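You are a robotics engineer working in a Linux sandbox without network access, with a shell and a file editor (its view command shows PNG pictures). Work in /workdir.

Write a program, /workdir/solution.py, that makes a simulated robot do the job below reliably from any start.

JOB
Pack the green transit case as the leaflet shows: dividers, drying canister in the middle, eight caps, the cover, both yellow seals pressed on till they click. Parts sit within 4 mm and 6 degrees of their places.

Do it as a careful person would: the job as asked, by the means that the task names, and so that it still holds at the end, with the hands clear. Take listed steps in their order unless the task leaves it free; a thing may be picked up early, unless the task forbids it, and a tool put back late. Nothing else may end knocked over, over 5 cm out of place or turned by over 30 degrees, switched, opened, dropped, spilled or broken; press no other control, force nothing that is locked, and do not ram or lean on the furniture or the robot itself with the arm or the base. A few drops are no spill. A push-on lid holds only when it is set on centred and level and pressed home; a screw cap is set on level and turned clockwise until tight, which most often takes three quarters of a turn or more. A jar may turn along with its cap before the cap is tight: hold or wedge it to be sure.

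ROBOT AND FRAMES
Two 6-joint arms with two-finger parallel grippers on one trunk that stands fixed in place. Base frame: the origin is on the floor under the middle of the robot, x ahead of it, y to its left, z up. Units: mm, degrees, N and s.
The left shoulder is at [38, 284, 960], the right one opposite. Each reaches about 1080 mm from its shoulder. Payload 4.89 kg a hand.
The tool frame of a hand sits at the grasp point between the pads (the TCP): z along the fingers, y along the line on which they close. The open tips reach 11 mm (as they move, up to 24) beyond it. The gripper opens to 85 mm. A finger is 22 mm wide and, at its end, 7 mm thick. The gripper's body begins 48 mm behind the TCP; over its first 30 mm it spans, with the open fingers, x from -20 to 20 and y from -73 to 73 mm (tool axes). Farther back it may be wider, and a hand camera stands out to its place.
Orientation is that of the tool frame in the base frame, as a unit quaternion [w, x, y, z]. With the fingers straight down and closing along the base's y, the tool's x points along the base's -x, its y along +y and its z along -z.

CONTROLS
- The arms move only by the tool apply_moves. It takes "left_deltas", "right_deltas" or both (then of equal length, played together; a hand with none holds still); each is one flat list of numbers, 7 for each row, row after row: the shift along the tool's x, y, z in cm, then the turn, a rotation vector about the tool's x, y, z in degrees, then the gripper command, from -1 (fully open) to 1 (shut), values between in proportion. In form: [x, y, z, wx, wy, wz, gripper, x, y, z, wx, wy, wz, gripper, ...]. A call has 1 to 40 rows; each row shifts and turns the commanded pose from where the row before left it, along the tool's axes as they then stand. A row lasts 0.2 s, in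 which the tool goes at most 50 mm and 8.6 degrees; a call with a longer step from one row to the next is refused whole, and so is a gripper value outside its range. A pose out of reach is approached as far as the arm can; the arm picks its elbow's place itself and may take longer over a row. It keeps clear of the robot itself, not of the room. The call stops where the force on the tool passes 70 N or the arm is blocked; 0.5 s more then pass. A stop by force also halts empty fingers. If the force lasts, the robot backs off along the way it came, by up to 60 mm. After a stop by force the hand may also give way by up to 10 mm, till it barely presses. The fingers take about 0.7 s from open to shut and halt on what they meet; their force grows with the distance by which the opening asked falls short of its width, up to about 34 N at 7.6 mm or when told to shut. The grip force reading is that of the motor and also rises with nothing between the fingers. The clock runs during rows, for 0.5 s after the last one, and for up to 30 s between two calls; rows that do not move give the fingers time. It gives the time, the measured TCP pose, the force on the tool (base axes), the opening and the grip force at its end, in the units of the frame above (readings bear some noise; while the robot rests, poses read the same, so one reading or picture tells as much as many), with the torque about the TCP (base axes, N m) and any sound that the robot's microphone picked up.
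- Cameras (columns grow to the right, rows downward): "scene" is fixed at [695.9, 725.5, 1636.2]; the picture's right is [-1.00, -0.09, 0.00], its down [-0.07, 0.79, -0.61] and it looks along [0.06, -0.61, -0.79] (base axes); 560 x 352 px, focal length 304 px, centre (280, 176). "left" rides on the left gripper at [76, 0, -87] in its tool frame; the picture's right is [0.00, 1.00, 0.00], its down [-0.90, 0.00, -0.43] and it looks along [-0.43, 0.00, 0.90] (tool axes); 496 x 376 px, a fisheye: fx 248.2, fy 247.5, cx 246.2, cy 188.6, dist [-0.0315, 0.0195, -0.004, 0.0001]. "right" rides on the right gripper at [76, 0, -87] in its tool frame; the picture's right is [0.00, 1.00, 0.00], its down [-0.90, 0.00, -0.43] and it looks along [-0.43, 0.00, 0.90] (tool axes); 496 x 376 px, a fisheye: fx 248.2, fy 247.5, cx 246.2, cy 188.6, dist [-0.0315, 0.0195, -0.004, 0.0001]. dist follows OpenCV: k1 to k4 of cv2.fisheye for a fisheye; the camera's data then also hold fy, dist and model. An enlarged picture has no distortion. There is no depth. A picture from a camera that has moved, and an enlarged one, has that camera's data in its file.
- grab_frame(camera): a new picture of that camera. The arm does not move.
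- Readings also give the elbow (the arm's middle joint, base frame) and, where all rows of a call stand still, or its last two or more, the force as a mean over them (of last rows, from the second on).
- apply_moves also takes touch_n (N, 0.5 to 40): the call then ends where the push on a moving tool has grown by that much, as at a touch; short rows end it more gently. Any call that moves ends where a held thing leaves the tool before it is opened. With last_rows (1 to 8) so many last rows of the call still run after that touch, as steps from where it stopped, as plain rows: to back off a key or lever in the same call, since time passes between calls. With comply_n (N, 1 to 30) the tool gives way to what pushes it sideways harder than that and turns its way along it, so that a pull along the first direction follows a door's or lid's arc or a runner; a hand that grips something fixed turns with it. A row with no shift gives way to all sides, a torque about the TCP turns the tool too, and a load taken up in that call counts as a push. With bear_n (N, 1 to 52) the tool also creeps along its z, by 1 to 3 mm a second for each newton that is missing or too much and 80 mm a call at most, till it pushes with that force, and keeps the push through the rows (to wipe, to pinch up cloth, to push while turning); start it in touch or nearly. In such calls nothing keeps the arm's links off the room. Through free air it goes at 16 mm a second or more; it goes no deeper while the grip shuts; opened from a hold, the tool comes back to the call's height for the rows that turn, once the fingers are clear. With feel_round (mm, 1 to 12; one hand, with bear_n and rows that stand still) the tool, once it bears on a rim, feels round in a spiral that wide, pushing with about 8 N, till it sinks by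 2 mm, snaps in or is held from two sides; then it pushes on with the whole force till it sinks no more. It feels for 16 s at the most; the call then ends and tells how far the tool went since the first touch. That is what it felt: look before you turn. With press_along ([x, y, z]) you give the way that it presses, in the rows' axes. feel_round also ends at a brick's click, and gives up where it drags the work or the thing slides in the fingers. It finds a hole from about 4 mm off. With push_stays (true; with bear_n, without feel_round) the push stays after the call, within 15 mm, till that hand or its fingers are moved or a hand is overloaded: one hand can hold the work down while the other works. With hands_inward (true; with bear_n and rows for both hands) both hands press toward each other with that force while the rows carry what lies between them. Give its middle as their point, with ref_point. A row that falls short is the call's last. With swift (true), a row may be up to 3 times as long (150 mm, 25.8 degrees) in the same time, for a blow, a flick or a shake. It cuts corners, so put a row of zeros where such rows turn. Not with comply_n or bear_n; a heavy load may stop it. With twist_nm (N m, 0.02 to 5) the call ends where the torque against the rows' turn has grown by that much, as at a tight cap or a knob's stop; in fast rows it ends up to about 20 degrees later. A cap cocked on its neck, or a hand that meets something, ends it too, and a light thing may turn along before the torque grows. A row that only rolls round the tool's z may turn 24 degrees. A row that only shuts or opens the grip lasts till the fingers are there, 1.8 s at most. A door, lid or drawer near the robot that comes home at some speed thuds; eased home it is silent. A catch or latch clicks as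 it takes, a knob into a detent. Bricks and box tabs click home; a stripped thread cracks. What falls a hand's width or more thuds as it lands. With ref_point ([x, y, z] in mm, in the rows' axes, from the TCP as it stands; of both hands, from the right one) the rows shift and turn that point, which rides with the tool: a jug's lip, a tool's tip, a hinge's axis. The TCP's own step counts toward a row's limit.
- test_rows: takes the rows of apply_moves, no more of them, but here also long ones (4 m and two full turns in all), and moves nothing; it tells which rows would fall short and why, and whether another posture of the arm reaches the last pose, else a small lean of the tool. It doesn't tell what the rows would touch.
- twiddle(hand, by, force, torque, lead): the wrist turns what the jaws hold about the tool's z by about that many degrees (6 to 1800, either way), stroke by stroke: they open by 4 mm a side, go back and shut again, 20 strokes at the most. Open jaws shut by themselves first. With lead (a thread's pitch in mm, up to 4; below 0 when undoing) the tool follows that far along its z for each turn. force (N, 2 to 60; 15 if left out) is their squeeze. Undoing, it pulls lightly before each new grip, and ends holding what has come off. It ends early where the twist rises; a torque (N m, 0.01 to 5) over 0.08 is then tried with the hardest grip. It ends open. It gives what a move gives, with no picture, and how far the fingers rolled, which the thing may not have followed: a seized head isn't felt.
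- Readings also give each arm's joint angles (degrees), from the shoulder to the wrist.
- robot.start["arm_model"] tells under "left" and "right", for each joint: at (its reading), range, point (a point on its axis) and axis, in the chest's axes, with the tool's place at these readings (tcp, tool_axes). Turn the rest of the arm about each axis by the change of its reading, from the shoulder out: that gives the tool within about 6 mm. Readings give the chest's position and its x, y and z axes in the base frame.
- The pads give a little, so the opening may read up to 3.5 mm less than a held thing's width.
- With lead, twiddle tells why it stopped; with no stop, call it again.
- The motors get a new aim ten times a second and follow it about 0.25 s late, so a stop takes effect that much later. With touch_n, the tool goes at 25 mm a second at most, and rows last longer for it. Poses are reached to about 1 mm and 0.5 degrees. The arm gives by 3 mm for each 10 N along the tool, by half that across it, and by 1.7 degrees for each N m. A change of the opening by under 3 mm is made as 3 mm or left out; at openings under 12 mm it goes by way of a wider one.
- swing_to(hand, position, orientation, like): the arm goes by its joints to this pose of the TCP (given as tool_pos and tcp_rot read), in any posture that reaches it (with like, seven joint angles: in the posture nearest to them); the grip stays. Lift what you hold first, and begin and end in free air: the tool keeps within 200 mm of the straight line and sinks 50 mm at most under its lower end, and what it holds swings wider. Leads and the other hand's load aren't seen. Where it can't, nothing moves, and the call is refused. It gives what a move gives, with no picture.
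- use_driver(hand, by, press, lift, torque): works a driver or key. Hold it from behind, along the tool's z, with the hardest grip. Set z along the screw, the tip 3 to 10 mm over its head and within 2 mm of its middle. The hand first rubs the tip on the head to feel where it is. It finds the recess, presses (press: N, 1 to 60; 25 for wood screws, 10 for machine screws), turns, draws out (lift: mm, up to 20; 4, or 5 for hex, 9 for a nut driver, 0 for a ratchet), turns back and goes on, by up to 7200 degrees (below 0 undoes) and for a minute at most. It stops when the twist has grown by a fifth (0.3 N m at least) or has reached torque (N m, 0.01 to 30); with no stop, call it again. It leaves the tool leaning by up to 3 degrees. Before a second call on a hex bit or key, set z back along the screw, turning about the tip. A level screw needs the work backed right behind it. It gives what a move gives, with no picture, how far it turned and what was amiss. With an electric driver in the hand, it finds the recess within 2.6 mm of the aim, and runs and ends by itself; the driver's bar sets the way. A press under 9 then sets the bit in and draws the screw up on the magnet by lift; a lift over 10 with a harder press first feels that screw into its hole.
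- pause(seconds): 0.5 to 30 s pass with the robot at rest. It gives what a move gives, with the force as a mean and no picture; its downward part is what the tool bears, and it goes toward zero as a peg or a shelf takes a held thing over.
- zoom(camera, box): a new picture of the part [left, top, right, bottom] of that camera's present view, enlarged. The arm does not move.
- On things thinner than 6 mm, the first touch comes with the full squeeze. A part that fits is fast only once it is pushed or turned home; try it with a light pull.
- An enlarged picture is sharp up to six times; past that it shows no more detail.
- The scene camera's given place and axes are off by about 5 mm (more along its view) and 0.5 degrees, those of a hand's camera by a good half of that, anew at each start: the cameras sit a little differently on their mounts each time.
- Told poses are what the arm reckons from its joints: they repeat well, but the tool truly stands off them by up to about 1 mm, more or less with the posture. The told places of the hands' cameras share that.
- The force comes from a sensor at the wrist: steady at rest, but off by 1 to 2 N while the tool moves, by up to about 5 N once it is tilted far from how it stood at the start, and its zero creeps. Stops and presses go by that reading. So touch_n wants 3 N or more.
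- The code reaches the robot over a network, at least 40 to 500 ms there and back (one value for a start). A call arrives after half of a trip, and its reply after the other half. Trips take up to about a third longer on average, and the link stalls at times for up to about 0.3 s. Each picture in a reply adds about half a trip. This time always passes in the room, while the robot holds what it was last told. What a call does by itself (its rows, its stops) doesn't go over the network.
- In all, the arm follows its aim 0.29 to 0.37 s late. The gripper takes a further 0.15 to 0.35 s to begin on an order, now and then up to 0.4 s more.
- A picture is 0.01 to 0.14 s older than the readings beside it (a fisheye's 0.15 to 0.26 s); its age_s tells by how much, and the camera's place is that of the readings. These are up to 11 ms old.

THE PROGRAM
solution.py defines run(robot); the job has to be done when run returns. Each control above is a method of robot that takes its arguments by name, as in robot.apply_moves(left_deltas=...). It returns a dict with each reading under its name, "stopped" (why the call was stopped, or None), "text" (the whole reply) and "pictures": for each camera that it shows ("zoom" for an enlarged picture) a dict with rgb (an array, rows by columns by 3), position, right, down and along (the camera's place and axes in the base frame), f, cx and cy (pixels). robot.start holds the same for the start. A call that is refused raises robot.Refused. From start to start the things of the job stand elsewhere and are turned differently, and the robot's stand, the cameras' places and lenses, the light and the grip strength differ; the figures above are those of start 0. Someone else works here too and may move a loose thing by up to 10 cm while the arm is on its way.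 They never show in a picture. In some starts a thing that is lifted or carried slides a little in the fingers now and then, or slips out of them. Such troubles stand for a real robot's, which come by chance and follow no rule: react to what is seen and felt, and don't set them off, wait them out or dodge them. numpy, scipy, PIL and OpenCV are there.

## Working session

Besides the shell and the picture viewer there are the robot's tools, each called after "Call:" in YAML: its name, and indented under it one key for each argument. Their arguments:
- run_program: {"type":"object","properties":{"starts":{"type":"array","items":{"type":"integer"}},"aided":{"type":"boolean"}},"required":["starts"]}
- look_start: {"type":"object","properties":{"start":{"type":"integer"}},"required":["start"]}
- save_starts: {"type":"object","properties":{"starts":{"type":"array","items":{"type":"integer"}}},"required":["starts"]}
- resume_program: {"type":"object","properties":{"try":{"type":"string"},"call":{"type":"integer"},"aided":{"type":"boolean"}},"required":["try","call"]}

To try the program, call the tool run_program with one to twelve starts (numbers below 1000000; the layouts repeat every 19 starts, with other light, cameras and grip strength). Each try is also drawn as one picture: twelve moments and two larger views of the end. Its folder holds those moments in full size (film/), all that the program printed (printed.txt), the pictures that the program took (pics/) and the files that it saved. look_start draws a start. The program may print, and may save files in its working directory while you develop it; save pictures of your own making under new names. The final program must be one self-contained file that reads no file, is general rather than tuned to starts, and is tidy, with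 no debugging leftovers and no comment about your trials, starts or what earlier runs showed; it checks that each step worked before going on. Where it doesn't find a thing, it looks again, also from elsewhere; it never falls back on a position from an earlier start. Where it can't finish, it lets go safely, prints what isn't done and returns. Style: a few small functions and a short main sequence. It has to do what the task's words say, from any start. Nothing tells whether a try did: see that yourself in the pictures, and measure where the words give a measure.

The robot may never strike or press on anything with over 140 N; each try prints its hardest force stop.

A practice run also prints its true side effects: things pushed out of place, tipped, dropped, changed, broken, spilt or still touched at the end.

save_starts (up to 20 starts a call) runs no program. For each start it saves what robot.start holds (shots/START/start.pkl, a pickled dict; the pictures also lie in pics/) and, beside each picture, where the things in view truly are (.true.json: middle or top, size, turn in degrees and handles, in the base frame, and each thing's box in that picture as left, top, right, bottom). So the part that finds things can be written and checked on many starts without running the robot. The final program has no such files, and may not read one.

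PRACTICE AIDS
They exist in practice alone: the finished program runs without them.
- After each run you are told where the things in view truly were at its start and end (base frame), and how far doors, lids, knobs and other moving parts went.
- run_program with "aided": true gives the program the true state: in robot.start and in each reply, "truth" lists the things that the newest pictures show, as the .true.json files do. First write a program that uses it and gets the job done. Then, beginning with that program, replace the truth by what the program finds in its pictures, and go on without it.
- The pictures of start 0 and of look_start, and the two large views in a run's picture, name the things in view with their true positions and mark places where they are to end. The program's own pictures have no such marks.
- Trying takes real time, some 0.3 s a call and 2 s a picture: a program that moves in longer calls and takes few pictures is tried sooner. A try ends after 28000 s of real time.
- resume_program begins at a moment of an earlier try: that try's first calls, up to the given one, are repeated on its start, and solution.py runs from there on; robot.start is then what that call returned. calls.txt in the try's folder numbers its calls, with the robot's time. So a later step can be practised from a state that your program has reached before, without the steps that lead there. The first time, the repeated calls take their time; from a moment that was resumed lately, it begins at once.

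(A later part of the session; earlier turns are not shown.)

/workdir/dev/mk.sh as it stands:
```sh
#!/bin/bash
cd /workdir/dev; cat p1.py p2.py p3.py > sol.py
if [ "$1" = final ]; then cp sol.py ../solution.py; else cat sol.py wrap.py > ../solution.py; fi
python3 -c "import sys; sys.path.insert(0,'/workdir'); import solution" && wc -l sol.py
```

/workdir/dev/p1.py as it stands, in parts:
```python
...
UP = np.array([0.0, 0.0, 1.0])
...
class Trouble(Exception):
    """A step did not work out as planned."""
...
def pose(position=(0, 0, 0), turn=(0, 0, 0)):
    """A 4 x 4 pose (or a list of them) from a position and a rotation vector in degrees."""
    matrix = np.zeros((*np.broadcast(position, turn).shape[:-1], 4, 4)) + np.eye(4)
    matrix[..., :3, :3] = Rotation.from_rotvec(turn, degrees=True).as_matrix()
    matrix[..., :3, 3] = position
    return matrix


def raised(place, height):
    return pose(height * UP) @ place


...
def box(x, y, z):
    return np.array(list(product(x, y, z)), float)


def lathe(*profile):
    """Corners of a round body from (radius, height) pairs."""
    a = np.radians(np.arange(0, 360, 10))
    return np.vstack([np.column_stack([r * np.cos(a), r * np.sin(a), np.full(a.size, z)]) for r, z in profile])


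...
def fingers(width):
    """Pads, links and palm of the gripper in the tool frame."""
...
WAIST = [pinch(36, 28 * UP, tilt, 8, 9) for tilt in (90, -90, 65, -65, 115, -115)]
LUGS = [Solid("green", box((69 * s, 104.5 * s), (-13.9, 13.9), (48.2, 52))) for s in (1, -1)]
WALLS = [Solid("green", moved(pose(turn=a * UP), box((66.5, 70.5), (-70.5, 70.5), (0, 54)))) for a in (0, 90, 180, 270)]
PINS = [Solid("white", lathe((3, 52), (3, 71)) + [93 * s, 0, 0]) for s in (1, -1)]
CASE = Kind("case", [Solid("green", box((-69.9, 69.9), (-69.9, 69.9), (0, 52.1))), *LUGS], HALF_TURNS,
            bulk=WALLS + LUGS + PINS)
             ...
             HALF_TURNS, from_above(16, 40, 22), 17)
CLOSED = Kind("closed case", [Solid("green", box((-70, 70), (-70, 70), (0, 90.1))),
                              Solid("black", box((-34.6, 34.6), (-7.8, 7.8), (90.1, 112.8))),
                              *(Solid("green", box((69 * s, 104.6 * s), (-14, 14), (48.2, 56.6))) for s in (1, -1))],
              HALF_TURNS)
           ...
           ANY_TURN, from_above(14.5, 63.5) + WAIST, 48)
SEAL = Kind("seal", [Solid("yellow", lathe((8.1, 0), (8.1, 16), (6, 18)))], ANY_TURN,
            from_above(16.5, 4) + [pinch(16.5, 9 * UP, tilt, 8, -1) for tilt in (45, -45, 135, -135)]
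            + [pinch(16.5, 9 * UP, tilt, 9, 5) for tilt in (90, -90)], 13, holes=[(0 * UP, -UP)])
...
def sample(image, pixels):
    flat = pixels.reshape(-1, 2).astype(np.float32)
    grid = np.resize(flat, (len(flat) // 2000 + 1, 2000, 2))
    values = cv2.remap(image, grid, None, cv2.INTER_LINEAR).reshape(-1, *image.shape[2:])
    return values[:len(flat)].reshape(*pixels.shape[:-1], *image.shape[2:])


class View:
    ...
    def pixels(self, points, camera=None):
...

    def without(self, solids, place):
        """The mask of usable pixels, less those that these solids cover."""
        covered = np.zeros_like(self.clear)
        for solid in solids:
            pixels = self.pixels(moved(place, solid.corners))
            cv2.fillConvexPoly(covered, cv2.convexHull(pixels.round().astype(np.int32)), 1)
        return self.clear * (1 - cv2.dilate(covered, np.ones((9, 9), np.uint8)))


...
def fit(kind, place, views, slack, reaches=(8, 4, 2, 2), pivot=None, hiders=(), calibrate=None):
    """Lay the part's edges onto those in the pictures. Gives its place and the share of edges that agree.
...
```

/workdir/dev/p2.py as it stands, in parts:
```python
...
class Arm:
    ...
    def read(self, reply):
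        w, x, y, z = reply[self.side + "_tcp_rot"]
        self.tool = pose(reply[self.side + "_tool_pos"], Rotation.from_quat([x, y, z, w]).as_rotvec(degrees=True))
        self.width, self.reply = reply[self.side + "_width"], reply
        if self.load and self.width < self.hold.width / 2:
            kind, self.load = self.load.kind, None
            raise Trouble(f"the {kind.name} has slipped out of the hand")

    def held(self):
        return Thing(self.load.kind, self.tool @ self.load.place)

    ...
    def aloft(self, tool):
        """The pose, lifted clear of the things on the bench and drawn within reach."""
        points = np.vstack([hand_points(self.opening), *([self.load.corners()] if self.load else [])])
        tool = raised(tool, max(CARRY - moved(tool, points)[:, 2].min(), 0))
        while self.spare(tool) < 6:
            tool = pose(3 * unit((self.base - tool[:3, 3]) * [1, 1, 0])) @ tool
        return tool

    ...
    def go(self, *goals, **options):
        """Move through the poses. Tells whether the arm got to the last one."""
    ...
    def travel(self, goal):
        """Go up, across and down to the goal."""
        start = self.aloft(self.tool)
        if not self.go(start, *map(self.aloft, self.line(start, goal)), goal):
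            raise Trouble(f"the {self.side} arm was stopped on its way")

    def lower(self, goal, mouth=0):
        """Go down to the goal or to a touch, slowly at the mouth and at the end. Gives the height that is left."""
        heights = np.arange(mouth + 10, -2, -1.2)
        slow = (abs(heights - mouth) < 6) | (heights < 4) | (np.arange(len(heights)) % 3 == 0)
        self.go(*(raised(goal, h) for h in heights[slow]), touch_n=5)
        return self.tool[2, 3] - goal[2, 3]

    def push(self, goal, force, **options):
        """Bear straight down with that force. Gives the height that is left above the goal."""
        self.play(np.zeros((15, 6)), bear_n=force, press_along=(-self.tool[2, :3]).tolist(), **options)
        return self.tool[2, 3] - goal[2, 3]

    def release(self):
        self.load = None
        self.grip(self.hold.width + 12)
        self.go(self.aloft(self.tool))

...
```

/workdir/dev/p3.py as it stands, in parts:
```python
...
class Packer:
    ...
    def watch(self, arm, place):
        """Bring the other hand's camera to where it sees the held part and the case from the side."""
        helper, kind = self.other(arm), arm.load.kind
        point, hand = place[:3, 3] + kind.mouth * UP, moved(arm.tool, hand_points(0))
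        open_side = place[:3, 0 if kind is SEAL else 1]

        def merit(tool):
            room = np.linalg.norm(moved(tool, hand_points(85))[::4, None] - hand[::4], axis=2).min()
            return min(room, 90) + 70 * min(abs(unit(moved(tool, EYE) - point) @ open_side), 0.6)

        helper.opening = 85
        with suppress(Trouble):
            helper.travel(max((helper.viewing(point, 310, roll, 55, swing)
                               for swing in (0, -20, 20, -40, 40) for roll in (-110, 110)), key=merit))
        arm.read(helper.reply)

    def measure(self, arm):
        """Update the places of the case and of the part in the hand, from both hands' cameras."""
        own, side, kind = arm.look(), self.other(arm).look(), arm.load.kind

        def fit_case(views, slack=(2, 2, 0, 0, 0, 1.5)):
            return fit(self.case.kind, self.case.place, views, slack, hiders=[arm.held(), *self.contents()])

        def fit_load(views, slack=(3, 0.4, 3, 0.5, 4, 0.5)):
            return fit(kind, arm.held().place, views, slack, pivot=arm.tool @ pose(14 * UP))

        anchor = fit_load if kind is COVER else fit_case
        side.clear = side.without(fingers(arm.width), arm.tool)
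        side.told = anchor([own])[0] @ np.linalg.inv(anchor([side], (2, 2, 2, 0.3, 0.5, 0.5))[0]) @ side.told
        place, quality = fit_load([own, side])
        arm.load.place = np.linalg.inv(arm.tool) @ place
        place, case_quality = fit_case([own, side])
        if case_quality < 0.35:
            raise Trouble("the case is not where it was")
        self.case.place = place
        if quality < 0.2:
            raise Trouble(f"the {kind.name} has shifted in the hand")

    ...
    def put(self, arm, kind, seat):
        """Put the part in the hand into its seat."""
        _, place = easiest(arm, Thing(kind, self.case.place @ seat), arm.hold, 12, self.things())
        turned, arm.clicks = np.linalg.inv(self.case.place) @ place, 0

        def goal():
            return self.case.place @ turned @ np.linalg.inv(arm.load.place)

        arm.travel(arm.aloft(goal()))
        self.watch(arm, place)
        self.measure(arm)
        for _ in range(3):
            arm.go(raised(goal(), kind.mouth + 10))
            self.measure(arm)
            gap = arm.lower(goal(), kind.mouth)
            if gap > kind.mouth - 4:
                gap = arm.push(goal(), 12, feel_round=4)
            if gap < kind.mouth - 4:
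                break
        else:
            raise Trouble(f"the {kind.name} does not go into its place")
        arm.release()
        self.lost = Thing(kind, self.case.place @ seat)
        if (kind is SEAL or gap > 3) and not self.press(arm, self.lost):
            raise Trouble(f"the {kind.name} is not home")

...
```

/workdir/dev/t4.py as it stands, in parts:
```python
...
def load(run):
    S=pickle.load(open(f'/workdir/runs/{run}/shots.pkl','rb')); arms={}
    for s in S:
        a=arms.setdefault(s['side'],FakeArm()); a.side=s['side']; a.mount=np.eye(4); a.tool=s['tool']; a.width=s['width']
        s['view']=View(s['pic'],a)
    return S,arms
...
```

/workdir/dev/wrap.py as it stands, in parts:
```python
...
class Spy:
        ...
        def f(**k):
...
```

```bash
cd /workdir/dev; cat > ed.py <<'E'
class Ed:
    def __init__(s,f): s.f='/workdir/dev/'+f; s.s=open(s.f).read()
    def rep(s,a,b):
        assert s.s.count(a)==1,(s.s.count(a),a); s.s=s.s.replace(a,b); return s
    def between(s,a,b,new):
        i=s.s.index(a); j=s.s.index(b,i) if b else len(s.s); s.s=s.s[:i]+new+s.s[j:]; return s
    def save(s): open(s.f,'w').write(s.s)
E
python3 - <<'E'
from ed import Ed
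e=Ed('p1.py')
e.rep("(-13.9, 13.9), (48.2, 52))","(-13.9, 13.9), (49.9, 53.8))").rep("(-69.9, 69.9), (0, 52.1))","(-69.9, 69.9), (1.5, 53.8))").rep("(-14, 14), (48.2, 56.6))","(-14, 14), (49.9, 56.6))")
e.rep("box((-70, 70), (-70, 70), (0, 90.1))","box((-70, 70), (-70, 70), (1.5, 90.1))")
e.rep("lathe((8.1, 0), (8.1, 16), (6, 18))","lathe((8.2, 0), (8.2, 16), (6.3, 18))")
e.rep("reshape(*pixels.shape[:-1], *image.shape[2:])","reshape(pixels.shape[:-1] + image.shape[2:])")
e.rep("def without(self, solids, place):","def without(self, solids, place, margin=4):").rep("np.ones((9, 9), np.uint8)","np.ones((2 * margin + 1,) * 2, np.uint8)")
e.save()
e=Ed('p2.py')
e.rep("for h in heights[slow]), touch_n=5)","for h in heights[slow]), touch_n=4)").save()
e=Ed('p3.py')
e.rep('''        open_side = place[:3, 0 if kind is SEAL else 1]
''','''        open_side, enough = (place[:3, 0], 1) if kind is SEAL else (place[:3, 1], 0.6)
''').rep("@ open_side), 0.6)","@ open_side), enough)")
e.rep("side.without(fingers(arm.width), arm.tool)","side.without(fingers(arm.width), arm.tool, 1)")
e.rep('''        def fit_load(views, slack=(3, 0.4, 3, 0.5, 4, 0.5)):
            return fit(kind, arm.held().place, views, slack, pivot=arm.tool @ pose(14 * UP))
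''','''        def fit_load(views, slack=(3, 0.4, 3, 0.5, 4, 0.5), slide=np.eye(4)):
            pads = arm.tool @ pose(14 * UP)
            return fit(kind, pads @ slide @ np.linalg.inv(pads) @ arm.held().place, views, slack, pivot=pads)
''')
e.rep('''        place, quality = fit_load([own, side])
''','''        place, quality = fit_load([own, side])
        if quality < 0.45:
            slides = [pose(z * UP, (0, turn, 0)) for z in (0, 7) for turn in (0, -10, 10, -20, 20)]
            place, quality = max((fit_load([own, side], slide=slide) for slide in slides), key=lambda f: f[1])
''')
e.between("        def goal():","        arm.release()",'''        def goal(shift=(0, 0, 0)):
            return self.case.place @ turned @ pose(shift) @ np.linalg.inv(arm.load.place)

        arm.travel(arm.aloft(goal()))
        self.watch(arm, place)
        self.measure(arm)
        for shift in ((0, 0, 0), (1.3, 0, 0), (-1.3, 0, 0), (0, 1.3, 0), (0, -1.3, 0)):
            arm.go(raised(goal(), kind.mouth + 10))
            self.measure(arm)
            gap = arm.lower(goal(shift), kind.mouth)
            if gap > 9 and kind.round:
                gap = arm.push(goal(), 12, feel_round=4)
            if gap < 9:
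                break
        else:
            raise Trouble(f"the {kind.name} does not go into its place")
''')
e.save()
E
./mk.sh
```

```text
934 sol.py
```

Call:
run_program:
  starts: [15,16,17,18,20,23,26,30,32,33]
  aided: true

```text
start 15: the program ran to its end; ended at 1278 s after 505 calls; force stops 0; side effects: tc seal1 is still touched; picture: runs/011_start15/film.png
truly, at the start (base frame, mm): transit case middle [894.0, -30.0, 775.0], turned 105.0 degrees; brown divider middle [707.0, 175.0, 767.0], turned -90.0 degrees; brown divider middle [752.0, 175.0, 767.0], turned -90.0 degrees; white divider middle [797.0, 175.0, 767.0], turned -90.0 degrees; white divider middle [842.0, 175.0, 767.0], turned -90.0 degrees; white-banded cap middle [758.0, -75.0, 779.0], turned 134.0 degrees; white-banded cap middle [702.0, 41.0, 779.0], turned 173.0 degrees; white-banded cap middle [678.0, -26.0, 779.0], turned -50.0 degrees; white-banded cap middle [731.0, -440.0, 779.0], turned 8.0 degrees; white-banded cap middle [825.0, -207.0, 785.0], turned -89.0 degrees; white-banded cap middle [989.0, -437.0, 779.0], turned 140.0 degrees; white-banded cap middle [1016.0, -286.0, 779.0], turned 154.0 degrees; white-banded cap middle [890.0, -268.0, 785.0], turned -89.0 degrees; drying canister middle [760.0, -352.0, 778.0], turned 30.0 degrees; transit case cover middle [894.0, 381.0, 770.0], turned -159.0 degrees; yellow seal middle [922.0, -398.0, 749.0], turned 175.0 degrees
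truly, at the end (base frame, mm): transit case middle [894.0, -30.0, 775.0], turned 105.0 degrees; transit case cover middle [894.0, -30.0, 824.0], turned 105.0 degrees; yellow seal middle [922.0, -398.0, 749.0], turned 175.0 degrees; yellow seal middle [871.0, 60.0, 815.0], turned -180.0 degrees; packing leaflet middle [1156.0, 13.0, 873.0], turned -80.0 degrees; despatch tray middle [794.0, -239.0, 755.0], turned -89.0 degrees
Trying again: the cap has slipped out of the hand.
Trying again: no cap is to be seen.
Trying again: no cap is to be seen.
Trying again: no cap is to be seen.
Trying again: the seal is not home.
Trying again: the right arm was stopped on its way.
Trying again: the right arm was stopped on its way.
Trying again: the right arm was stopped on its way.
Trying again: the right arm was stopped on its way.
Trying again: the right arm was stopped on its way.
Not packed: seal, seal

start 16: the program ran to its end; ended at 746 s after 331 calls; force stops 0; side effects: none; picture: runs/011_start16/film.png
truly, at the start (base frame, mm): transit case middle [835.0, -30.0, 775.0], turned -90.0 degrees; brown divider middle [707.0, 175.0, 767.0], turned -90.0 degrees; brown divider middle [752.0, 175.0, 767.0], turned -90.0 degrees; white divider middle [797.0, 175.0, 767.0], turned -90.0 degrees; white divider middle [842.0, 175.0, 767.0], turned -90.0 degrees; white-banded cap middle [701.0, 7.0, 779.0], turned -46.0 degrees; white-banded cap middle [690.0, -152.0, 779.0], turned -73.0 degrees; white-banded cap middle [689.0, -65.0, 779.0], turned 88.0 degrees; white-banded cap middle [991.0, -133.0, 779.0], turned 48.0 degrees; white-banded cap middle [818.0, -208.0, 785.0], turned -89.0 degrees; white-banded cap middle [819.0, -271.0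, 785.0], turned -89.0 degrees; white-banded cap middle [1023.0, 8.0, 779.0], turned 168.0 degrees; white-banded cap middle [1056.0, -336.0, 779.0], turned -1.0 degrees; drying canister middle [885.0, -354.0, 778.0], turned -159.0 degrees; transit case cover middle [926.0, 371.0, 770.0], turned 18.0 degrees; yellow seal middle [739.0, -391.0, 749.0], turned -103.0 degrees
truly, at the end (base frame, mm): transit case middle [835.0, -30.0, 775.0], turned -90.0 degrees; transit case cover middle [835.0, -30.0, 824.0], turned -90.0 degrees; yellow seal middle [835.0, -123.0, 807.0], turned -175.0 degrees; yellow seal middle [835.0, 63.0, 807.0], turned 61.0 degrees
The case is packed and sealed.

start 17: the program ran to its end; ended at 819 s after 333 calls; force stops 0; side effects: none; picture: runs/011_start17/film.png
truly, at the start (base frame, mm): transit case middle [790.0, -47.0, 775.0], turned 10.0 degrees; brown divider middle [658.0, 125.0, 767.0], turned -90.0 degrees; brown divider middle [703.0, 125.0, 767.0], turned -90.0 degrees; white divider middle [748.0, 125.0, 767.0], turned -90.0 degrees; white divider middle [793.0, 125.0, 767.0], turned -90.0 degrees; white-banded cap middle [608.0, -291.0, 779.0], turned -133.0 degrees; white-banded cap middle [732.0, -498.0, 779.0], turned 73.0 degrees; white-banded cap middle [682.0, -400.0, 779.0], turned -44.0 degrees; white-banded cap middle [973.0, -405.0, 779.0], turned 31.0 degrees; white-banded cap middle [929.0, -176.0, 779.0], turned -97.0 degrees; white-banded cap middle [840.0, -450.0, 779.0], turned -131.0 degrees; white-banded cap middle [939.0, -256.0, 779.0], turned 82.0 degrees; white-banded cap middle [855.0, -322.0, 785.0], turned -90.0 degrees; drying canister middle [731.0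, -182.0, 778.0], turned 48.0 degrees; transit case cover middle [881.0, 369.0, 770.0], turned 53.0 degrees; yellow seal middle [832.0, -184.0, 749.0], turned -21.0 degrees
truly, at the end (base frame, mm): transit case middle [790.0, -47.0, 775.0], turned 10.0 degrees; transit case cover middle [790.0, -48.0, 824.0], turned -170.0 degrees; yellow seal middle [699.0, -64.0, 807.0], turned 31.0 degrees; despatch tray middle [760.0, -290.0, 755.0], turned -90.0 degrees
The case is packed and sealed.

start 18: the program ran to its end; ended at 782 s after 333 calls; force stops 0; side effects: none; picture: runs/011_start18/film.png
truly, at the start (base frame, mm): transit case middle [836.0, -32.0, 775.0], turned -94.0 degrees; brown divider middle [708.0, 175.0, 767.0], turned -90.0 degrees; brown divider middle [752.0, 175.0, 767.0], turned -90.0 degrees; white divider middle [797.0, 175.0, 767.0], turned -90.0 degrees; white divider middle [842.0, 175.0, 767.0], turned -90.0 degrees; white-banded cap middle [686.0, -134.0, 779.0], turned 23.0 degrees; white-banded cap middle [695.0, 14.0, 779.0], turned -153.0 degrees; white-banded cap middle [758.0, -243.0, 785.0], turned -89.0 degrees; white-banded cap middle [711.0, -496.0, 779.0], turned -47.0 degrees; white-banded cap middle [980.0, 10.0, 779.0], turned -153.0 degrees; white-banded cap middle [955.0, -132.0, 779.0], turned -21.0 degrees; white-banded cap middle [975.0, -351.0, 779.0], turned -2.0 degrees; white-banded cap middle [885.0, -303.0, 785.0], turned -89.0 degrees; drying canister middle [969.0, -421.0, 778.0], turned 164.0 degrees; transit case cover middle [889.0, 393.0, 770.0], turned -136.0 degrees; yellow seal middle [828.0, -398.0, 749.0], turned 41.0 degrees
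truly, at the end (base frame, mm): transit case middle [836.0, -32.0, 775.0], turned -94.0 degrees; transit case cover middle [837.0, -33.0, 824.0], turned -94.0 degrees; yellow seal middle [842.0, 61.0, 807.0], turned 142.0 degrees; yellow seal middle [830.0, -125.0, 807.0], turned 58.0 degrees
The case is packed and sealed.

start 20: the program ran to its end; ended at 815 s after 333 calls; force stops 0; side effects: none; picture: runs/011_start20/film.png
truly, at the start (base frame, mm): transit case middle [770.0, -30.0, 775.0], turned -102.0 degrees; brown divider middle [657.0, 175.0, 767.0], turned -90.0 degrees; brown divider middle [702.0, 175.0, 767.0], turned -90.0 degrees; white divider middle [747.0, 175.0, 767.0], turned -90.0 degrees; white divider middle [792.0, 175.0, 767.0], turned -90.0 degrees; white-banded cap middle [665.0, -208.0, 785.0], turned -90.0 degrees; white-banded cap middle [606.0, -186.0, 779.0], turned -77.0 degrees; white-banded cap middle [632.0, -56.0, 779.0], turned -39.0 degrees; white-banded cap middle [748.0, -488.0, 779.0], turned -43.0 degrees; white-banded cap middle [997.0, -291.0, 779.0], turned -80.0 degrees; white-banded cap middle [791.0, -271.0, 785.0], turned -90.0 degrees; white-banded cap middle [905.0, -19.0, 779.0], turned 173.0 degrees; white-banded cap middle [906.0, -121.0, 779.0], turned 113.0 degrees; drying canister middle [669.0, -409.0, 778.0], turned -165.0 degrees; transit case cover middle [866.0, 386.0, 770.0], turned 57.0 degrees; yellow seal middle [832.0, -402.0, 749.0], turned 4.0 degrees
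truly, at the end (base frame, mm): transit case middle [770.0, -30.0, 775.0], turned -102.0 degrees; transit case cover middle [771.0, -30.0, 824.0], turned 78.0 degrees; yellow seal middle [751.0, -121.0, 807.0], turned 98.0 degrees; yellow seal middle [790.0, 61.0, 807.0], turned -130.0 degrees
The case is packed and sealed.

start 23: the program ran to its end; ended at 1165 s after 416 calls; force stops 0; side effects: none; picture: runs/011_start23/film.png
truly, at the start (base frame, mm): transit case middle [892.0, -47.0, 775.0], turned -88.0 degrees; brown divider middle [758.0, 175.0, 767.0], turned -90.0 degrees; brown divider middle [802.0, 175.0, 767.0], turned -90.0 degrees; white divider middle [847.0, 175.0, 767.0], turned -90.0 degrees; white divider middle [892.0, 175.0, 767.0], turned -90.0 degrees; white-banded cap middle [750.0, -126.0, 779.0], turned 53.0 degrees; white-banded cap middle [757.0, -418.0, 779.0], turned 134.0 degrees; white-banded cap middle [867.0, -379.0, 779.0], turned 17.0 degrees; white-banded cap middle [946.0, -357.0, 779.0], turned 114.0 degrees; white-banded cap middle [892.0, -208.0, 785.0], turned -90.0 degrees; white-banded cap middle [1056.0, -250.0, 779.0], turned 166.0 degrees; white-banded cap middle [972.0, 100.0, 779.0], turned 89.0 degrees; white-banded cap middle [1029.0, -96.0, 779.0], turned -90.0 degrees; drying canister middle [859.0, -491.0, 778.0], turned 7.0 degrees; transit case cover middle [944.0, 407.0, 770.0], turned -177.0 degrees; yellow seal middle [747.0, -46.0, 749.0], turned 115.0 degrees
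truly, at the end (base frame, mm): transit case middle [892.0, -47.0, 775.0], turned -88.0 degrees; brown divider middle [915.0, -46.0, 769.0], turned -88.0 degrees; brown divider middle [870.0, -48.0, 769.0], turned -88.0 degrees; white divider middle [894.0, -70.0, 769.0], turned 2.0 degrees; white divider middle [892.0, -25.0, 769.0], turned 2.0 degrees; white-banded cap middle [935.0, -2.0, 785.0], turned -4.0 degrees; white-banded cap middle [939.0, -91.0, 785.0], turned 167.0 degrees; white-banded cap middle [891.0, -94.0, 785.0], turned 34.0 degrees; white-banded cap middle [849.0, -94.0, 785.0], turned 132.0 degrees; white-banded cap middle [890.0, -3.0, 785.0], turned -42.0 degrees; white-banded cap middle [938.0, -46.0, 785.0], turned 169.0 degrees; white-banded cap middle [847.0, -48.0, 785.0], turned 76.0 degrees; white-banded cap middle [844.0, -4.0, 785.0], turned -88.0 degrees; drying canister middle [893.0, -47.0, 784.0], turned 53.0 degrees; transit case cover middle [944.0, 407.0, 770.0], turned -177.0 degrees; yellow seal middle [747.0, -46.0, 749.0], turned 115.0 degrees
Trying again: the rack with the dividers is not to be seen.
Trying again: no hand can take the cover to its place.
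Trying again: no hand can take the cover to its place.
Trying again: no hand can take the cover to its place.
Trying again: no hand can take the cover to its place.
Trying again: no hand can take the cover to its place.
Trying again: no hand can take the cover to its place.
Not packed: cover, seal, seal

start 26: the program ran to its end; ended at 759 s after 344 calls; force stops 0; side effects: none; picture: runs/011_start26/film.png
truly, at the start (base frame, mm): transit case middle [785.0, -30.0, 775.0], turned -90.0 degrees; brown divider middle [658.0, 175.0, 767.0], turned -90.0 degrees; brown divider middle [703.0, 175.0, 767.0], turned -90.0 degrees; white divider middle [748.0, 175.0, 767.0], turned -90.0 degrees; white divider middle [792.0, 175.0, 767.0], turned -90.0 degrees; white-banded cap middle [727.0, -499.0, 779.0], turned -110.0 degrees; white-banded cap middle [708.0, -361.0, 779.0], turned -124.0 degrees; white-banded cap middle [896.0, -134.0, 779.0], turned 99.0 degrees; white-banded cap middle [922.0, -13.0, 779.0], turned 152.0 degrees; white-banded cap middle [940.0, -246.0, 779.0], turned 29.0 degrees; white-banded cap middle [1034.0, -252.0, 779.0], turned 88.0 degrees; white-banded cap middle [900.0, 97.0, 779.0], turned -108.0 degrees; white-banded cap middle [869.0, -373.0, 779.0], turned 95.0 degrees; drying canister middle [853.0, -457.0, 778.0], turned 37.0 degrees; transit case cover middle [796.0, 391.0, 770.0], turned 156.0 degrees; yellow seal middle [922.0, -426.0, 749.0], turned 161.0 degrees
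truly, at the end (base frame, mm): transit case middle [785.0, -30.0, 775.0], turned -90.0 degrees; transit case cover middle [785.0, -29.0, 824.0], turned 89.0 degrees; yellow seal middle [785.0, -123.0, 807.0], turned -97.0 degrees; yellow seal middle [785.0, 63.0, 807.0], turned 66.0 degrees
The case is packed and sealed.

start 30: the program ran to its end; ended at 1051 s after 381 calls; force stops 0; side effects: none; picture: runs/011_start30/film.png
truly, at the start (base frame, mm): transit case middle [778.0, -142.0, 775.0], turned -94.0 degrees; brown divider middle [658.0, 75.0, 767.0], turned -90.0 degrees; brown divider middle [703.0, 75.0, 767.0], turned -90.0 degrees; white divider middle [748.0, 75.0, 767.0], turned -90.0 degrees; white divider middle [792.0, 75.0, 767.0], turned -90.0 degrees; white-banded cap middle [655.0, -210.0, 779.0], turned -25.0 degrees; white-banded cap middle [641.0, -66.0, 779.0], turned 175.0 degrees; white-banded cap middle [933.0, -14.0, 779.0], turned 113.0 degrees; white-banded cap middle [670.0, -544.0, 779.0], turned -131.0 degrees; white-banded cap middle [943.0, -331.0, 779.0], turned -70.0 degrees; white-banded cap middle [948.0, -557.0, 779.0], turned 150.0 degrees; white-banded cap middle [941.0, -89.0, 779.0], turned -112.0 degrees; white-banded cap middle [946.0, -425.0, 779.0], turned 94.0 degrees; drying canister middle [867.0, -525.0, 778.0], turned 35.0 degrees; transit case cover middle [837.0, 284.0, 770.0], turned -25.0 degrees; yellow seal middle [752.0, -443.0, 749.0], turned -116.0 degrees
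truly, at the end (base frame, mm): transit case middle [779.0, -142.0, 775.0], turned -94.0 degrees; transit case cover middle [779.0, -141.0, 824.0], turned -94.0 degrees; yellow seal middle [785.0, -49.0, 807.0], turned 1.0 degrees; yellow seal middle [772.0, -235.0, 807.0], turned -26.0 degrees; despatch tray middle [760.0, -340.0, 755.0], turned -90.0 degrees
Trying again: the rack with the dividers is not to be seen.
The case is packed and sealed.

start 32: the program ran to its end; ended at 959 s after 406 calls; force stops 0; side effects: none; picture: runs/011_start32/film.png
truly, at the start (base frame, mm): transit case middle [811.0, -5.0, 775.0], turned -168.0 degrees; brown divider middle [658.0, 175.0, 767.0], turned -90.0 degrees; brown divider middle [703.0, 175.0, 767.0], turned -90.0 degrees; white divider middle [748.0, 175.0, 767.0], turned -90.0 degrees; white divider middle [793.0, 175.0, 767.0], turned -90.0 degrees; white-banded cap middle [651.0, -78.0, 779.0], turned 60.0 degrees; white-banded cap middle [608.0, -208.0, 779.0], turned 110.0 degrees; white-banded cap middle [937.0, -227.0, 779.0], turned 17.0 degrees; white-banded cap middle [932.0, -405.0, 779.0], turned -122.0 degrees; white-banded cap middle [832.0, -437.0, 779.0], turned -162.0 degrees; white-banded cap middle [792.0, -272.0, 785.0], turned -90.0 degrees; white-banded cap middle [906.0, -139.0, 779.0], turned 149.0 degrees; white-banded cap middle [945.0, -319.0, 779.0], turned -176.0 degrees; drying canister middle [661.0, -430.0, 778.0], turned 26.0 degrees; transit case cover middle [794.0, 333.0, 770.0], turned 3.0 degrees; yellow seal middle [753.0, -434.0, 749.0], turned 167.0 degrees
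truly, at the end (base frame, mm): transit case middle [811.0, -5.0, 775.0], turned -168.0 degrees; transit case cover middle [812.0, -5.0, 824.0], turned 13.0 degrees; yellow seal middle [720.0, -25.0, 807.0], turned -165.0 degrees
Trying again: the cap has slipped out of the hand.
Trying again: the cover has slipped out of the hand.
The case is packed and sealed.

start 33: the program ran to its end; ended at 1406 s after 489 calls; force stops 0; side effects: none; picture: runs/011_start33/film.png
truly, at the start (base frame, mm): transit case middle [795.0, -102.0, 775.0], turned -14.0 degrees; brown divider middle [707.0, 125.0, 767.0], turned -90.0 degrees; brown divider middle [752.0, 125.0, 767.0], turned -90.0 degrees; white divider middle [797.0, 125.0, 767.0], turned -90.0 degrees; white divider middle [842.0, 125.0, 767.0], turned -90.0 degrees; white-banded cap middle [654.0, -261.0, 779.0], turned 85.0 degrees; white-banded cap middle [680.0, -469.0, 779.0], turned -126.0 degrees; white-banded cap middle [812.0, -413.0, 779.0], turned -134.0 degrees; white-banded cap middle [1032.0, -425.0, 779.0], turned 41.0 degrees; white-banded cap middle [842.0, -258.0, 785.0], turned -90.0 degrees; white-banded cap middle [936.0, -417.0, 779.0], turned 12.0 degrees; white-banded cap middle [1002.0, -256.0, 779.0], turned 163.0 degrees; white-banded cap middle [1042.0, -347.0, 779.0], turned 155.0 degrees; drying canister middle [758.0, -510.0, 778.0], turned 68.0 degrees; transit case cover middle [799.0, 324.0, 770.0], turned 163.0 degrees; yellow seal middle [872.0, -416.0, 749.0], turned 26.0 degrees
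truly, at the end (base frame, mm): transit case middle [795.0, -102.0, 775.0], turned -14.0 degrees; brown divider middle [800.0, -80.0, 769.0], turned -14.0 degrees; brown divider middle [789.0, -124.0, 769.0], turned -14.0 degrees; white divider middle [773.0, -97.0, 769.0], turned -104.0 degrees; white divider middle [817.0, -108.0, 769.0], turned 76.0 degrees; white-banded cap middle [752.0, -92.0, 785.0], turned 86.0 degrees; white-banded cap middle [728.0, -388.0, 758.0], turned 134.0 degrees; white-banded cap middle [784.0, -147.0, 785.0], turned -103.0 degrees; white-banded cap middle [838.0, -113.0, 785.0], turned 57.0 degrees; white-banded cap middle [740.0, -136.0, 785.0], turned -74.0 degrees; white-banded cap middle [805.0, -60.0, 785.0], turned 44.0 degrees; white-banded cap middle [762.0, -47.0, 785.0], turned 179.0 degrees; white-banded cap middle [827.0, -156.0, 785.0], turned -175.0 degrees; drying canister middle [794.0, -102.0, 784.0], turned 130.0 degrees; transit case cover middle [799.0, 324.0, 770.0], turned 163.0 degrees; yellow seal middle [872.0, -416.0, 749.0], turned 26.0 degrees
Trying again: the cap has slipped out of the hand.
Trying again: no cap is to be seen.
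Trying again: the right arm was stopped on its way.
Trying again: the right arm was stopped on its way.
Trying again: the right arm was stopped on its way.
Trying again: the right arm was stopped on its way.
Trying again: the right arm was stopped on its way.
Not packed: cap, cover, seal, seal
```

```bash
cd /workdir/runs; for s in 15 33; do echo "== $s"; grep -v " stock " 011_start$s/log.txt | awk '/TROUBLE/{if(!f){print p2; print p1}; f=1} f{print} {p2=p1;p1=$0}' | grep -v "touch_n': 6\|fit#.*case\|  grip" | cut -c1-250 | awk '/PLAN cap/{skip=1} /TROUBLE|SEARCH|PLAN seal/{skip=0} !skip' | head -52; done
```

```text
== 15
190 t476     r {} [829.5 -40.1 953.1] F [-0.1  0.3 -0.4] M [-0.07, -0.03, -0.01] w 0.0 stopped in row 7 (right hand): the held thing left the tool; the comma ['heard: thud', 'stopped in row 7 (right hand): the held thing left the tool; the commanded 
190 t476 TROUBLE the cap has slipped out of the hand
205 t508 SEARCH cap truth [([837.0, 1.0, 785.0], 133.0, 0), ([926.0, 24.0, 785.0], 174.0, 0), ([732.0, -30.0, 779.0], -59.0, 0), ([731.0, -440.0, 779.0], 8.0, 0), ([882.0, 13.0, 785.0], -74.0, 0), ([989.0, -437.0, 779.0], 140.0, 0), ([1016.0, -286.0,
214 t554   fit#146 cap [79, 80, 81, 82] q0.17 d [-5.4 -5.2  1.  -4.1 16.2  0.1] yaw179.5 err [184.5 -94.    8.2] yaw 174.0 tilt 0
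223 t577   fit#147 cap [83, 84, 85, 86] q0.04 d [ 2.  -1.4  1.3  2.2  2.9  0.2] yaw-177.0 err [170.6 -75.9 -18.6] yaw 174.0 tilt 0
232 t601   fit#148 cap [87, 88, 89, 90] q0.14 d [ -1.8 -10.3  -3.8   8.4 -11.   -0.5] yaw94.0 err [161.6  82.1  16.9] yaw 174.0 tilt 0
241 t624   fit#149 cap [91, 92, 93, 94] q0.18 d [  7.7   2.2  -5.1   1.6 -12.2  -0.4] yaw6.9 err [-17.6  -2.3   9.1] yaw -59.0 tilt 0
241 t624 SEARCH failed
316 t783 TROUBLE no cap is to be seen
332 t819 SEARCH cap truth [([837.0, 1.0, 785.0], 133.0, 0), ([926.0, 24.0, 785.0], 174.0, 0), ([732.0, -30.0, 779.0], -59.0, 0), ([905.0, -75.0, 785.0], 38.0, 0), ([882.0, 13.0, 785.0], -74.0, 0), ([860.0, -87.0, 785.0], 170.0, 0), ([937.0, -19.0, 78
341 t861   fit#203 cap [129, 130, 131, 132] q0.13 d [ -4.5  -9.2  -4.6   7.8 -10.8  -0.4] yaw95.5 err [166.2  65.2  16.4] yaw 174.0 tilt 0
350 t885   fit#204 cap [133, 134, 135, 136] q0.18 d [-1.1 -7.6 -4.5 -6.2 -7.2  0.4] yaw84.3 err [167.4  57.5  12.8] yaw 174.0 tilt 0
359 t909   fit#205 cap [137, 138, 139, 140] q0.10 d [ 2.7 -3.  -2.7 -8.3 -4.3  0.7] yaw-59.9 err [144.7  44.  -15. ] yaw 174.0 tilt 0
368 t932   fit#206 cap [141, 142, 143, 144] q0.34 d [-0.8 -4.5  0.4 -4.4  1.1  4. ] yaw109.6 err [1.  0.8 0.4] yaw 38.0 tilt 0
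368 t932 SEARCH failed
368 t932 TROUBLE no cap is to be seen
382 t958 SEARCH cap truth [([837.0, 1.0, 785.0], 133.0, 0), ([926.0, 24.0, 785.0], 174.0, 0), ([732.0, -30.0, 779.0], -59.0, 0), ([905.0, -75.0, 785.0], 38.0, 0), ([882.0, 13.0, 785.0], -74.0, 0), ([860.0, -87.0, 785.0], 170.0, 0), ([937.0, -19.0, 78
391 t1002   fit#216 cap [151, 152, 153, 154] q0.15 d [ 5.1 -5.2 -3.7  0.6 -3.2 -0.2] yaw91.4 err [161.7  80.7  17.9] yaw 174.0 tilt 0
400 t1026   fit#217 cap [155, 156, 157, 158] q0.15 d [ 3.2 12.9 -6.8 21.2 -5.8 -2. ] yaw14.0 err [152.7  50.4   5.6] yaw 174.0 tilt 0
409 t1050   fit#218 cap [159, 160, 161, 162] q0.15 d [ 3.2 -2.8 -3.9  1.9 -6.8  0.1] yaw91.6 err [162.5  81.2  15.1] yaw 174.0 tilt 0
418 t1073   fit#219 cap [163, 164, 165, 166] q0.33 d [-1.5 -5.2  2.5 -5.1  0.3 -3.8] yaw104.9 err [1.2 0.4 0.4] yaw 38.0 tilt 0
418 t1073 SEARCH failed
418 t1073 TROUBLE no cap is to be seen
432 t1099 SEARCH cap truth [([837.0, 1.0, 785.0], 133.0, 0), ([926.0, 24.0, 785.0], 174.0, 0), ([732.0, -30.0, 779.0], -59.0, 0), ([905.0, -75.0, 785.0], 38.0, 0), ([882.0, 13.0, 785.0], -74.0, 0), ([860.0, -87.0, 785.0], 170.0, 0), ([937.0, -19.0, 7
441 t1141   fit#229 cap [173, 174, 175, 176] q0.66 d [ 1.1  0.4 -2.7  1.2 -1.8  7.6] yaw-177.4 err [ 1.4 -0.8 -0.7] yaw -59.0 tilt 0
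441 t1141 SEARCH found [ 734.   -30.6  739.6   -0.2    0.9 -177.4]err [ 1.4 -0.8 -0.7] yaw -59.0 tilt 0
476 t1216 PLAN seal [ 850.8 -394.7  740.     0.     0.    -0. ] right tilt 45 w 16.5 roll 7 54 to [869.9  60.  798. ] cost 19.0
479 t1228   fit#252 seal [191] q0.83 d [ 1.  -0.4  0.   0.   0.   0. ] yaw-15.0 err [-70.3   2.7   0. ] yaw 175.0 tilt 0
481 t1235   fit#253 seal [192] q0.84 d [-0.1 -0.5  0.   0.   0.   0. ] yaw-15.0 err [-70.6   2.2   0. ] yaw 175.0 tilt 0
483 t1238   fit#254 seal [193] q0.62 d [-1.1  0.3  0.   0.   0.   0. ] yaw-15.0 err [-71.6   2.7   0. ] yaw 175.0 tilt 0
486 t1248     l {} [609.5 214.5 980.8] F [0.9 1.9 0.6] M [-0.27, 0.16, -0.12] w 85.2 stopped in row 16 (left hand): the arm was blocked (arm near the other ['left hand out of reach, approached as far as the arm can: row 16 (row 16: the arm would meet
486 t1248 TROUBLE the left arm was stopped on its way
488 t1248   fit#257 seal [194, 195] q0.82 d [-0.4 -0.  -0.6  0.   1.4 -0. ] yaw-30.3 err [-53.6 457.4 123.5] yaw 175.0 tilt 0
491 t1250   fit#261 seal [196, 197] q0.81 d [ 1.1  0.  -0.1 -0.   5.5  0. ] yaw-30.1 err [-48.9 455.7  80.5] yaw 175.0 tilt 0
492 t1254     r {'touch_n': 4} [854.3  69.  833.5] F [ 1.5 -0.1  0.8] M [0.0, 0.24, -0.19] w 16.8 stopped in row 13 (right hand): the force on the tool changed by as mu 
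492 t1254   LOWER gap 9.9
493 t1261     r {'bear_n': 12, 'feel_round': 4} [854.6  68.1 824.5] F [ 1.7 -0.6  2.4] M [0.01, 0.18, -0.16] w 16.8 stopped in row 15 (right hand): it sank and bears again, or is held fr 
493 t1261   PUSH gap 0.9
495 t1263     r {} [854.6  68.5 826.5] F [1.8 0.8 0.5] M [0.05, 0.16, -0.13] w 28.8  ['right hand out of reach, approached as far as the arm can: row 1 (row 1: the arm would meet the other arm; short by 36.0 mm and 0.0 degrees)']
497 t1266     r {'touch_n': 4} [855.3  68.  833. ] F [1.8 0.9 1. ] M [0.08, 0.2, -0.15] w 16.8 stopped in row 1 (right hand): the force on the tool changed by as muc 
497 t1266   LOWER gap -6.0
498 t1267     r {} [855.3  68.  832.7] F [1.8 1.2 0.9] M [0.05, 0.19, -0.17] w 16.8  ['right hand out of reach, approached as far as the arm can: row 1 (row 1: the arm would meet the other arm; short by 33.0 mm and 0.0 degrees)']
498 t1267 TROUBLE the seal is not home
499 t1268     r {} [855.3  68.  832.8] F [1.7 1.  0.9] M [0.08, 0.18, -0.15] w 16.8  ['right hand out of reach, approached as far as the arm can: row 1 (row 1: the arm would meet the other arm; short by 33.0 mm and 0.0 degrees)']
499 t1268 TROUBLE the right arm was stopped on its way
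500 t1269     r {} [855.3  68.  832.8] F [1.9 1.2 0.7] M [0.05, 0.18, -0.19] w 16.8  ['right hand out of reach, approached as far as the arm can: row 1 (row 1: the arm would meet the other arm; short by 33.0 mm and 0.0 degrees)']
500 t1269 TROUBLE the right arm was stopped on its way
501 t1270     r {} [855.3  68.  832.7] F [1.9 1.1 0.7] M [0.05, 0.18, -0.18] w 16.8  ['right hand out of reach, approached as far as the arm can: row 1 (row 1: the arm would meet the other arm; short by 33.0 mm and 0.0 degrees)']
501 t1270 TROUBLE the right arm was stopped on its way
502 t1271     r {} [855.3  68.  832.7] F [1.7 0.9 0.7] M [0.07, 0.16, -0.14] w 16.8  ['right hand out of reach, approached as far as the arm can: row 1 (row 1: the arm would meet the other arm; short by 33.0 mm and 0.0 degrees)']
502 t1271 TROUBLE the right arm was stopped on its way
503 t1272     r {} [855.3  68.  832.7] F [1.8 0.9 0.7] M [0.08, 0.16, -0.15] w 16.8  ['right hand out of reach, approached as far as the arm can: row 1 (row 1: the arm would meet the other arm; short by 33.0 mm and 0.0 degrees)']
== 33
240 t621     r {} [ 717.8 -384.7  952.9] F [0.  0.3 0.1] M [-0.03, 0.01, 0.01] w 0.0 stopped in row 6 (right hand): the held thing left the tool; the comma ['stopped in row 6 (right hand): the held thing left the tool; the commanded pose is now the m
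240 t621 TROUBLE the cap has slipped out of the hand
255 t654 SEARCH cap truth [([752.0, -92.0, 785.0], 86.0, 0), ([728.0, -388.0, 758.0], 134.0, 90), ([784.0, -147.0, 785.0], -103.0, 0), ([1032.0, -425.0, 779.0], 41.0, 0), ([740.0, -136.0, 785.0], -74.0, 0), ([805.0, -60.0, 785.0], 44.0, 0), ([762.0, 
264 t705   fit#179 cap [100, 101, 102, 103] q0.21 d [-7.5 -7.5 -7.3 13.4  1.6 -0. ] yaw159.9 err [272.9 159.9 -15. ] yaw 44.0 tilt 0
273 t731   fit#180 cap [104, 105, 106, 107] q0.13 d [ 5.4  1.7 -2.9  4.  -4.3  0.6] yaw-174.7 err [255.7 157.5 -11.5] yaw 44.0 tilt 0
282 t757   fit#181 cap [108, 109, 110, 111] q0.10 d [ 8.7  7.6 -2.4 -7.  -1.4 -0.6] yaw97.9 err [290.6 146.5  23.9] yaw 44.0 tilt 0
291 t782   fit#182 cap [112, 113, 114, 115] q0.13 d [  5.9  -8.1  -1.3 -11.8  -2.9   1.9] yaw12.2 err [-22.5 -34.3  31.4] yaw 134.0 tilt 90
291 t782 SEARCH failed
308 t819 TROUBLE no cap is to be seen
324 t858 SEARCH cap truth [([752.0, -92.0, 785.0], 86.0, 0), ([728.0, -388.0, 758.0], 134.0, 90), ([784.0, -147.0, 785.0], -103.0, 0), ([838.0, -113.0, 785.0], 57.0, 0), ([740.0, -136.0, 785.0], -74.0, 0), ([805.0, -60.0, 785.0], 44.0, 0), ([762.0, -
333 t901   fit#203 cap [129, 130, 131, 132] q0.20 d [ 1.7 -7.8 -4.1 -4.8 -5.9  0.5] yaw96.1 err [265.2  -4.9  15.4] yaw 57.0 tilt 0
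342 t926   fit#204 cap [133, 134, 135, 136] q0.16 d [ 2.4 -8.2  0.9  2.3  1.9 -0.5] yaw93.5 err [262.5 -37.8  18.7] yaw 57.0 tilt 0
351 t951   fit#205 cap [137, 138, 139, 140] q0.91 d [ 0.3  0.3 -0.7  4.3 -1.7 -1.8] yaw134.3 err [-0.7  0.9  1. ] yaw 134.0 tilt 90
351 t951 SEARCH found [ 699.4 -413.9  759.8   91.2   19.7  134.3]err [-0.7  0.9  1. ] yaw 134.0 tilt 90
352 t957 TROUBLE the right arm was stopped on its way
367 t991 SEARCH cap truth [([752.0, -92.0, 785.0], 86.0, 0), ([728.0, -388.0, 758.0], 134.0, 90), ([784.0, -147.0, 785.0], -103.0, 0), ([838.0, -113.0, 785.0], 57.0, 0), ([740.0, -136.0, 785.0], -74.0, 0), ([805.0, -60.0, 785.0], 44.0, 0), ([762.0, -
376 t1037   fit#215 cap [147, 148, 149, 150] q0.20 d [-0.6 -9.1 -3.1  4.6  7.4  1. ] yaw162.7 err [272.6 157.5 -14.6] yaw 44.0 tilt 0
385 t1061   fit#216 cap [151, 152, 153, 154] q0.92 d [ 0.1  1.1 -0.3  2.4 -2.5  0.4] yaw134.8 err [-0.6  0.8  1. ] yaw 134.0 tilt 90
385 t1061 SEARCH found [ 699.4 -414.   760.1   91.9   31.5  134.8]err [-0.6  0.8  1. ] yaw 134.0 tilt 90
386 t1067 TROUBLE the right arm was stopped on its way
401 t1101 SEARCH cap truth [([752.0, -92.0, 785.0], 86.0, 0), ([728.0, -388.0, 758.0], 134.0, 90), ([784.0, -147.0, 785.0], -103.0, 0), ([838.0, -113.0, 785.0], 57.0, 0), ([740.0, -136.0, 785.0], -74.0, 0), ([805.0, -60.0, 785.0], 44.0, 0), ([762.0, 
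410 t1146   fit#226 cap [161, 162, 163, 164] q0.90 d [-0.4  1.6 -0.5  3.3 -0.2  0.2] yaw135.1 err [-0.5  0.8  1. ] yaw 134.0 tilt 90
410 t1146 SEARCH found [ 699.5 -414.   759.8   91.8   46.3  135.1]err [-0.5  0.8  1. ] yaw 134.0 tilt 90
411 t1151 TROUBLE the right arm was stopped on its way
426 t1186 SEARCH cap truth [([752.0, -92.0, 785.0], 86.0, 0), ([728.0, -388.0, 758.0], 134.0, 90), ([784.0, -147.0, 785.0], -103.0, 0), ([838.0, -113.0, 785.0], 57.0, 0), ([740.0, -136.0, 785.0], -74.0, 0), ([805.0, -60.0, 785.0], 44.0, 0), ([762.0, 
435 t1233   fit#236 cap [171, 172, 173, 174] q0.15 d [ 1.   2.5 -3.5 12.2 -5.4  0. ] yaw94.7 err [250.2 186.9  15. ] yaw 57.0 tilt 0
444 t1259   fit#237 cap [175, 176, 177, 178] q0.17 d [ 2.3  0.6 -9.   2.9 -2.7  0.2] yaw127.8 err [275.8 151.4  -2.4] yaw 44.0 tilt 0
453 t1284   fit#238 cap [179, 180, 181, 182] q0.09 d [ 0.7 -2.6 -1.9  0.9  3.7 -0.2] yaw149.3 err [253.9  12.   18.1] yaw 57.0 tilt 0
462 t1309   fit#239 cap [183, 184, 185, 186] q0.91 d [ 0.   2.4 -0.9  4.9 -0.8  3. ] yaw134.5 err [-0.8  0.9  1.2] yaw 134.0 tilt 90
462 t1309 SEARCH found [ 699.3 -413.9  759.9   91.3   31.9  134.5]err [-0.8  0.9  1.2] yaw 134.0 tilt 90
463 t1314 TROUBLE the right arm was stopped on its way
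478 t1348 SEARCH cap truth [([752.0, -92.0, 785.0], 86.0, 0), ([728.0, -388.0, 758.0], 134.0, 90), ([784.0, -147.0, 785.0], -103.0, 0), ([838.0, -113.0, 785.0], 57.0, 0), ([740.0, -136.0, 785.0], -74.0, 0), ([805.0, -60.0, 785.0], 44.0, 0), ([762.0, 
487 t1395   fit#249 cap [193, 194, 195, 196] q0.91 d [-0.5  1.2 -0.9  3.9 -0.9 -0.1] yaw134.7 err [-0.8  0.8  1.4] yaw 134.0 tilt 90
487 t1395 SEARCH found [ 699.3 -414.1  760.2   91.4   35.2  134.7]err [-0.8  0.8  1.4] yaw 134.0 tilt 90
488 t1401 TROUBLE the right arm was stopped on its way
489 t1406 cpu 215
```

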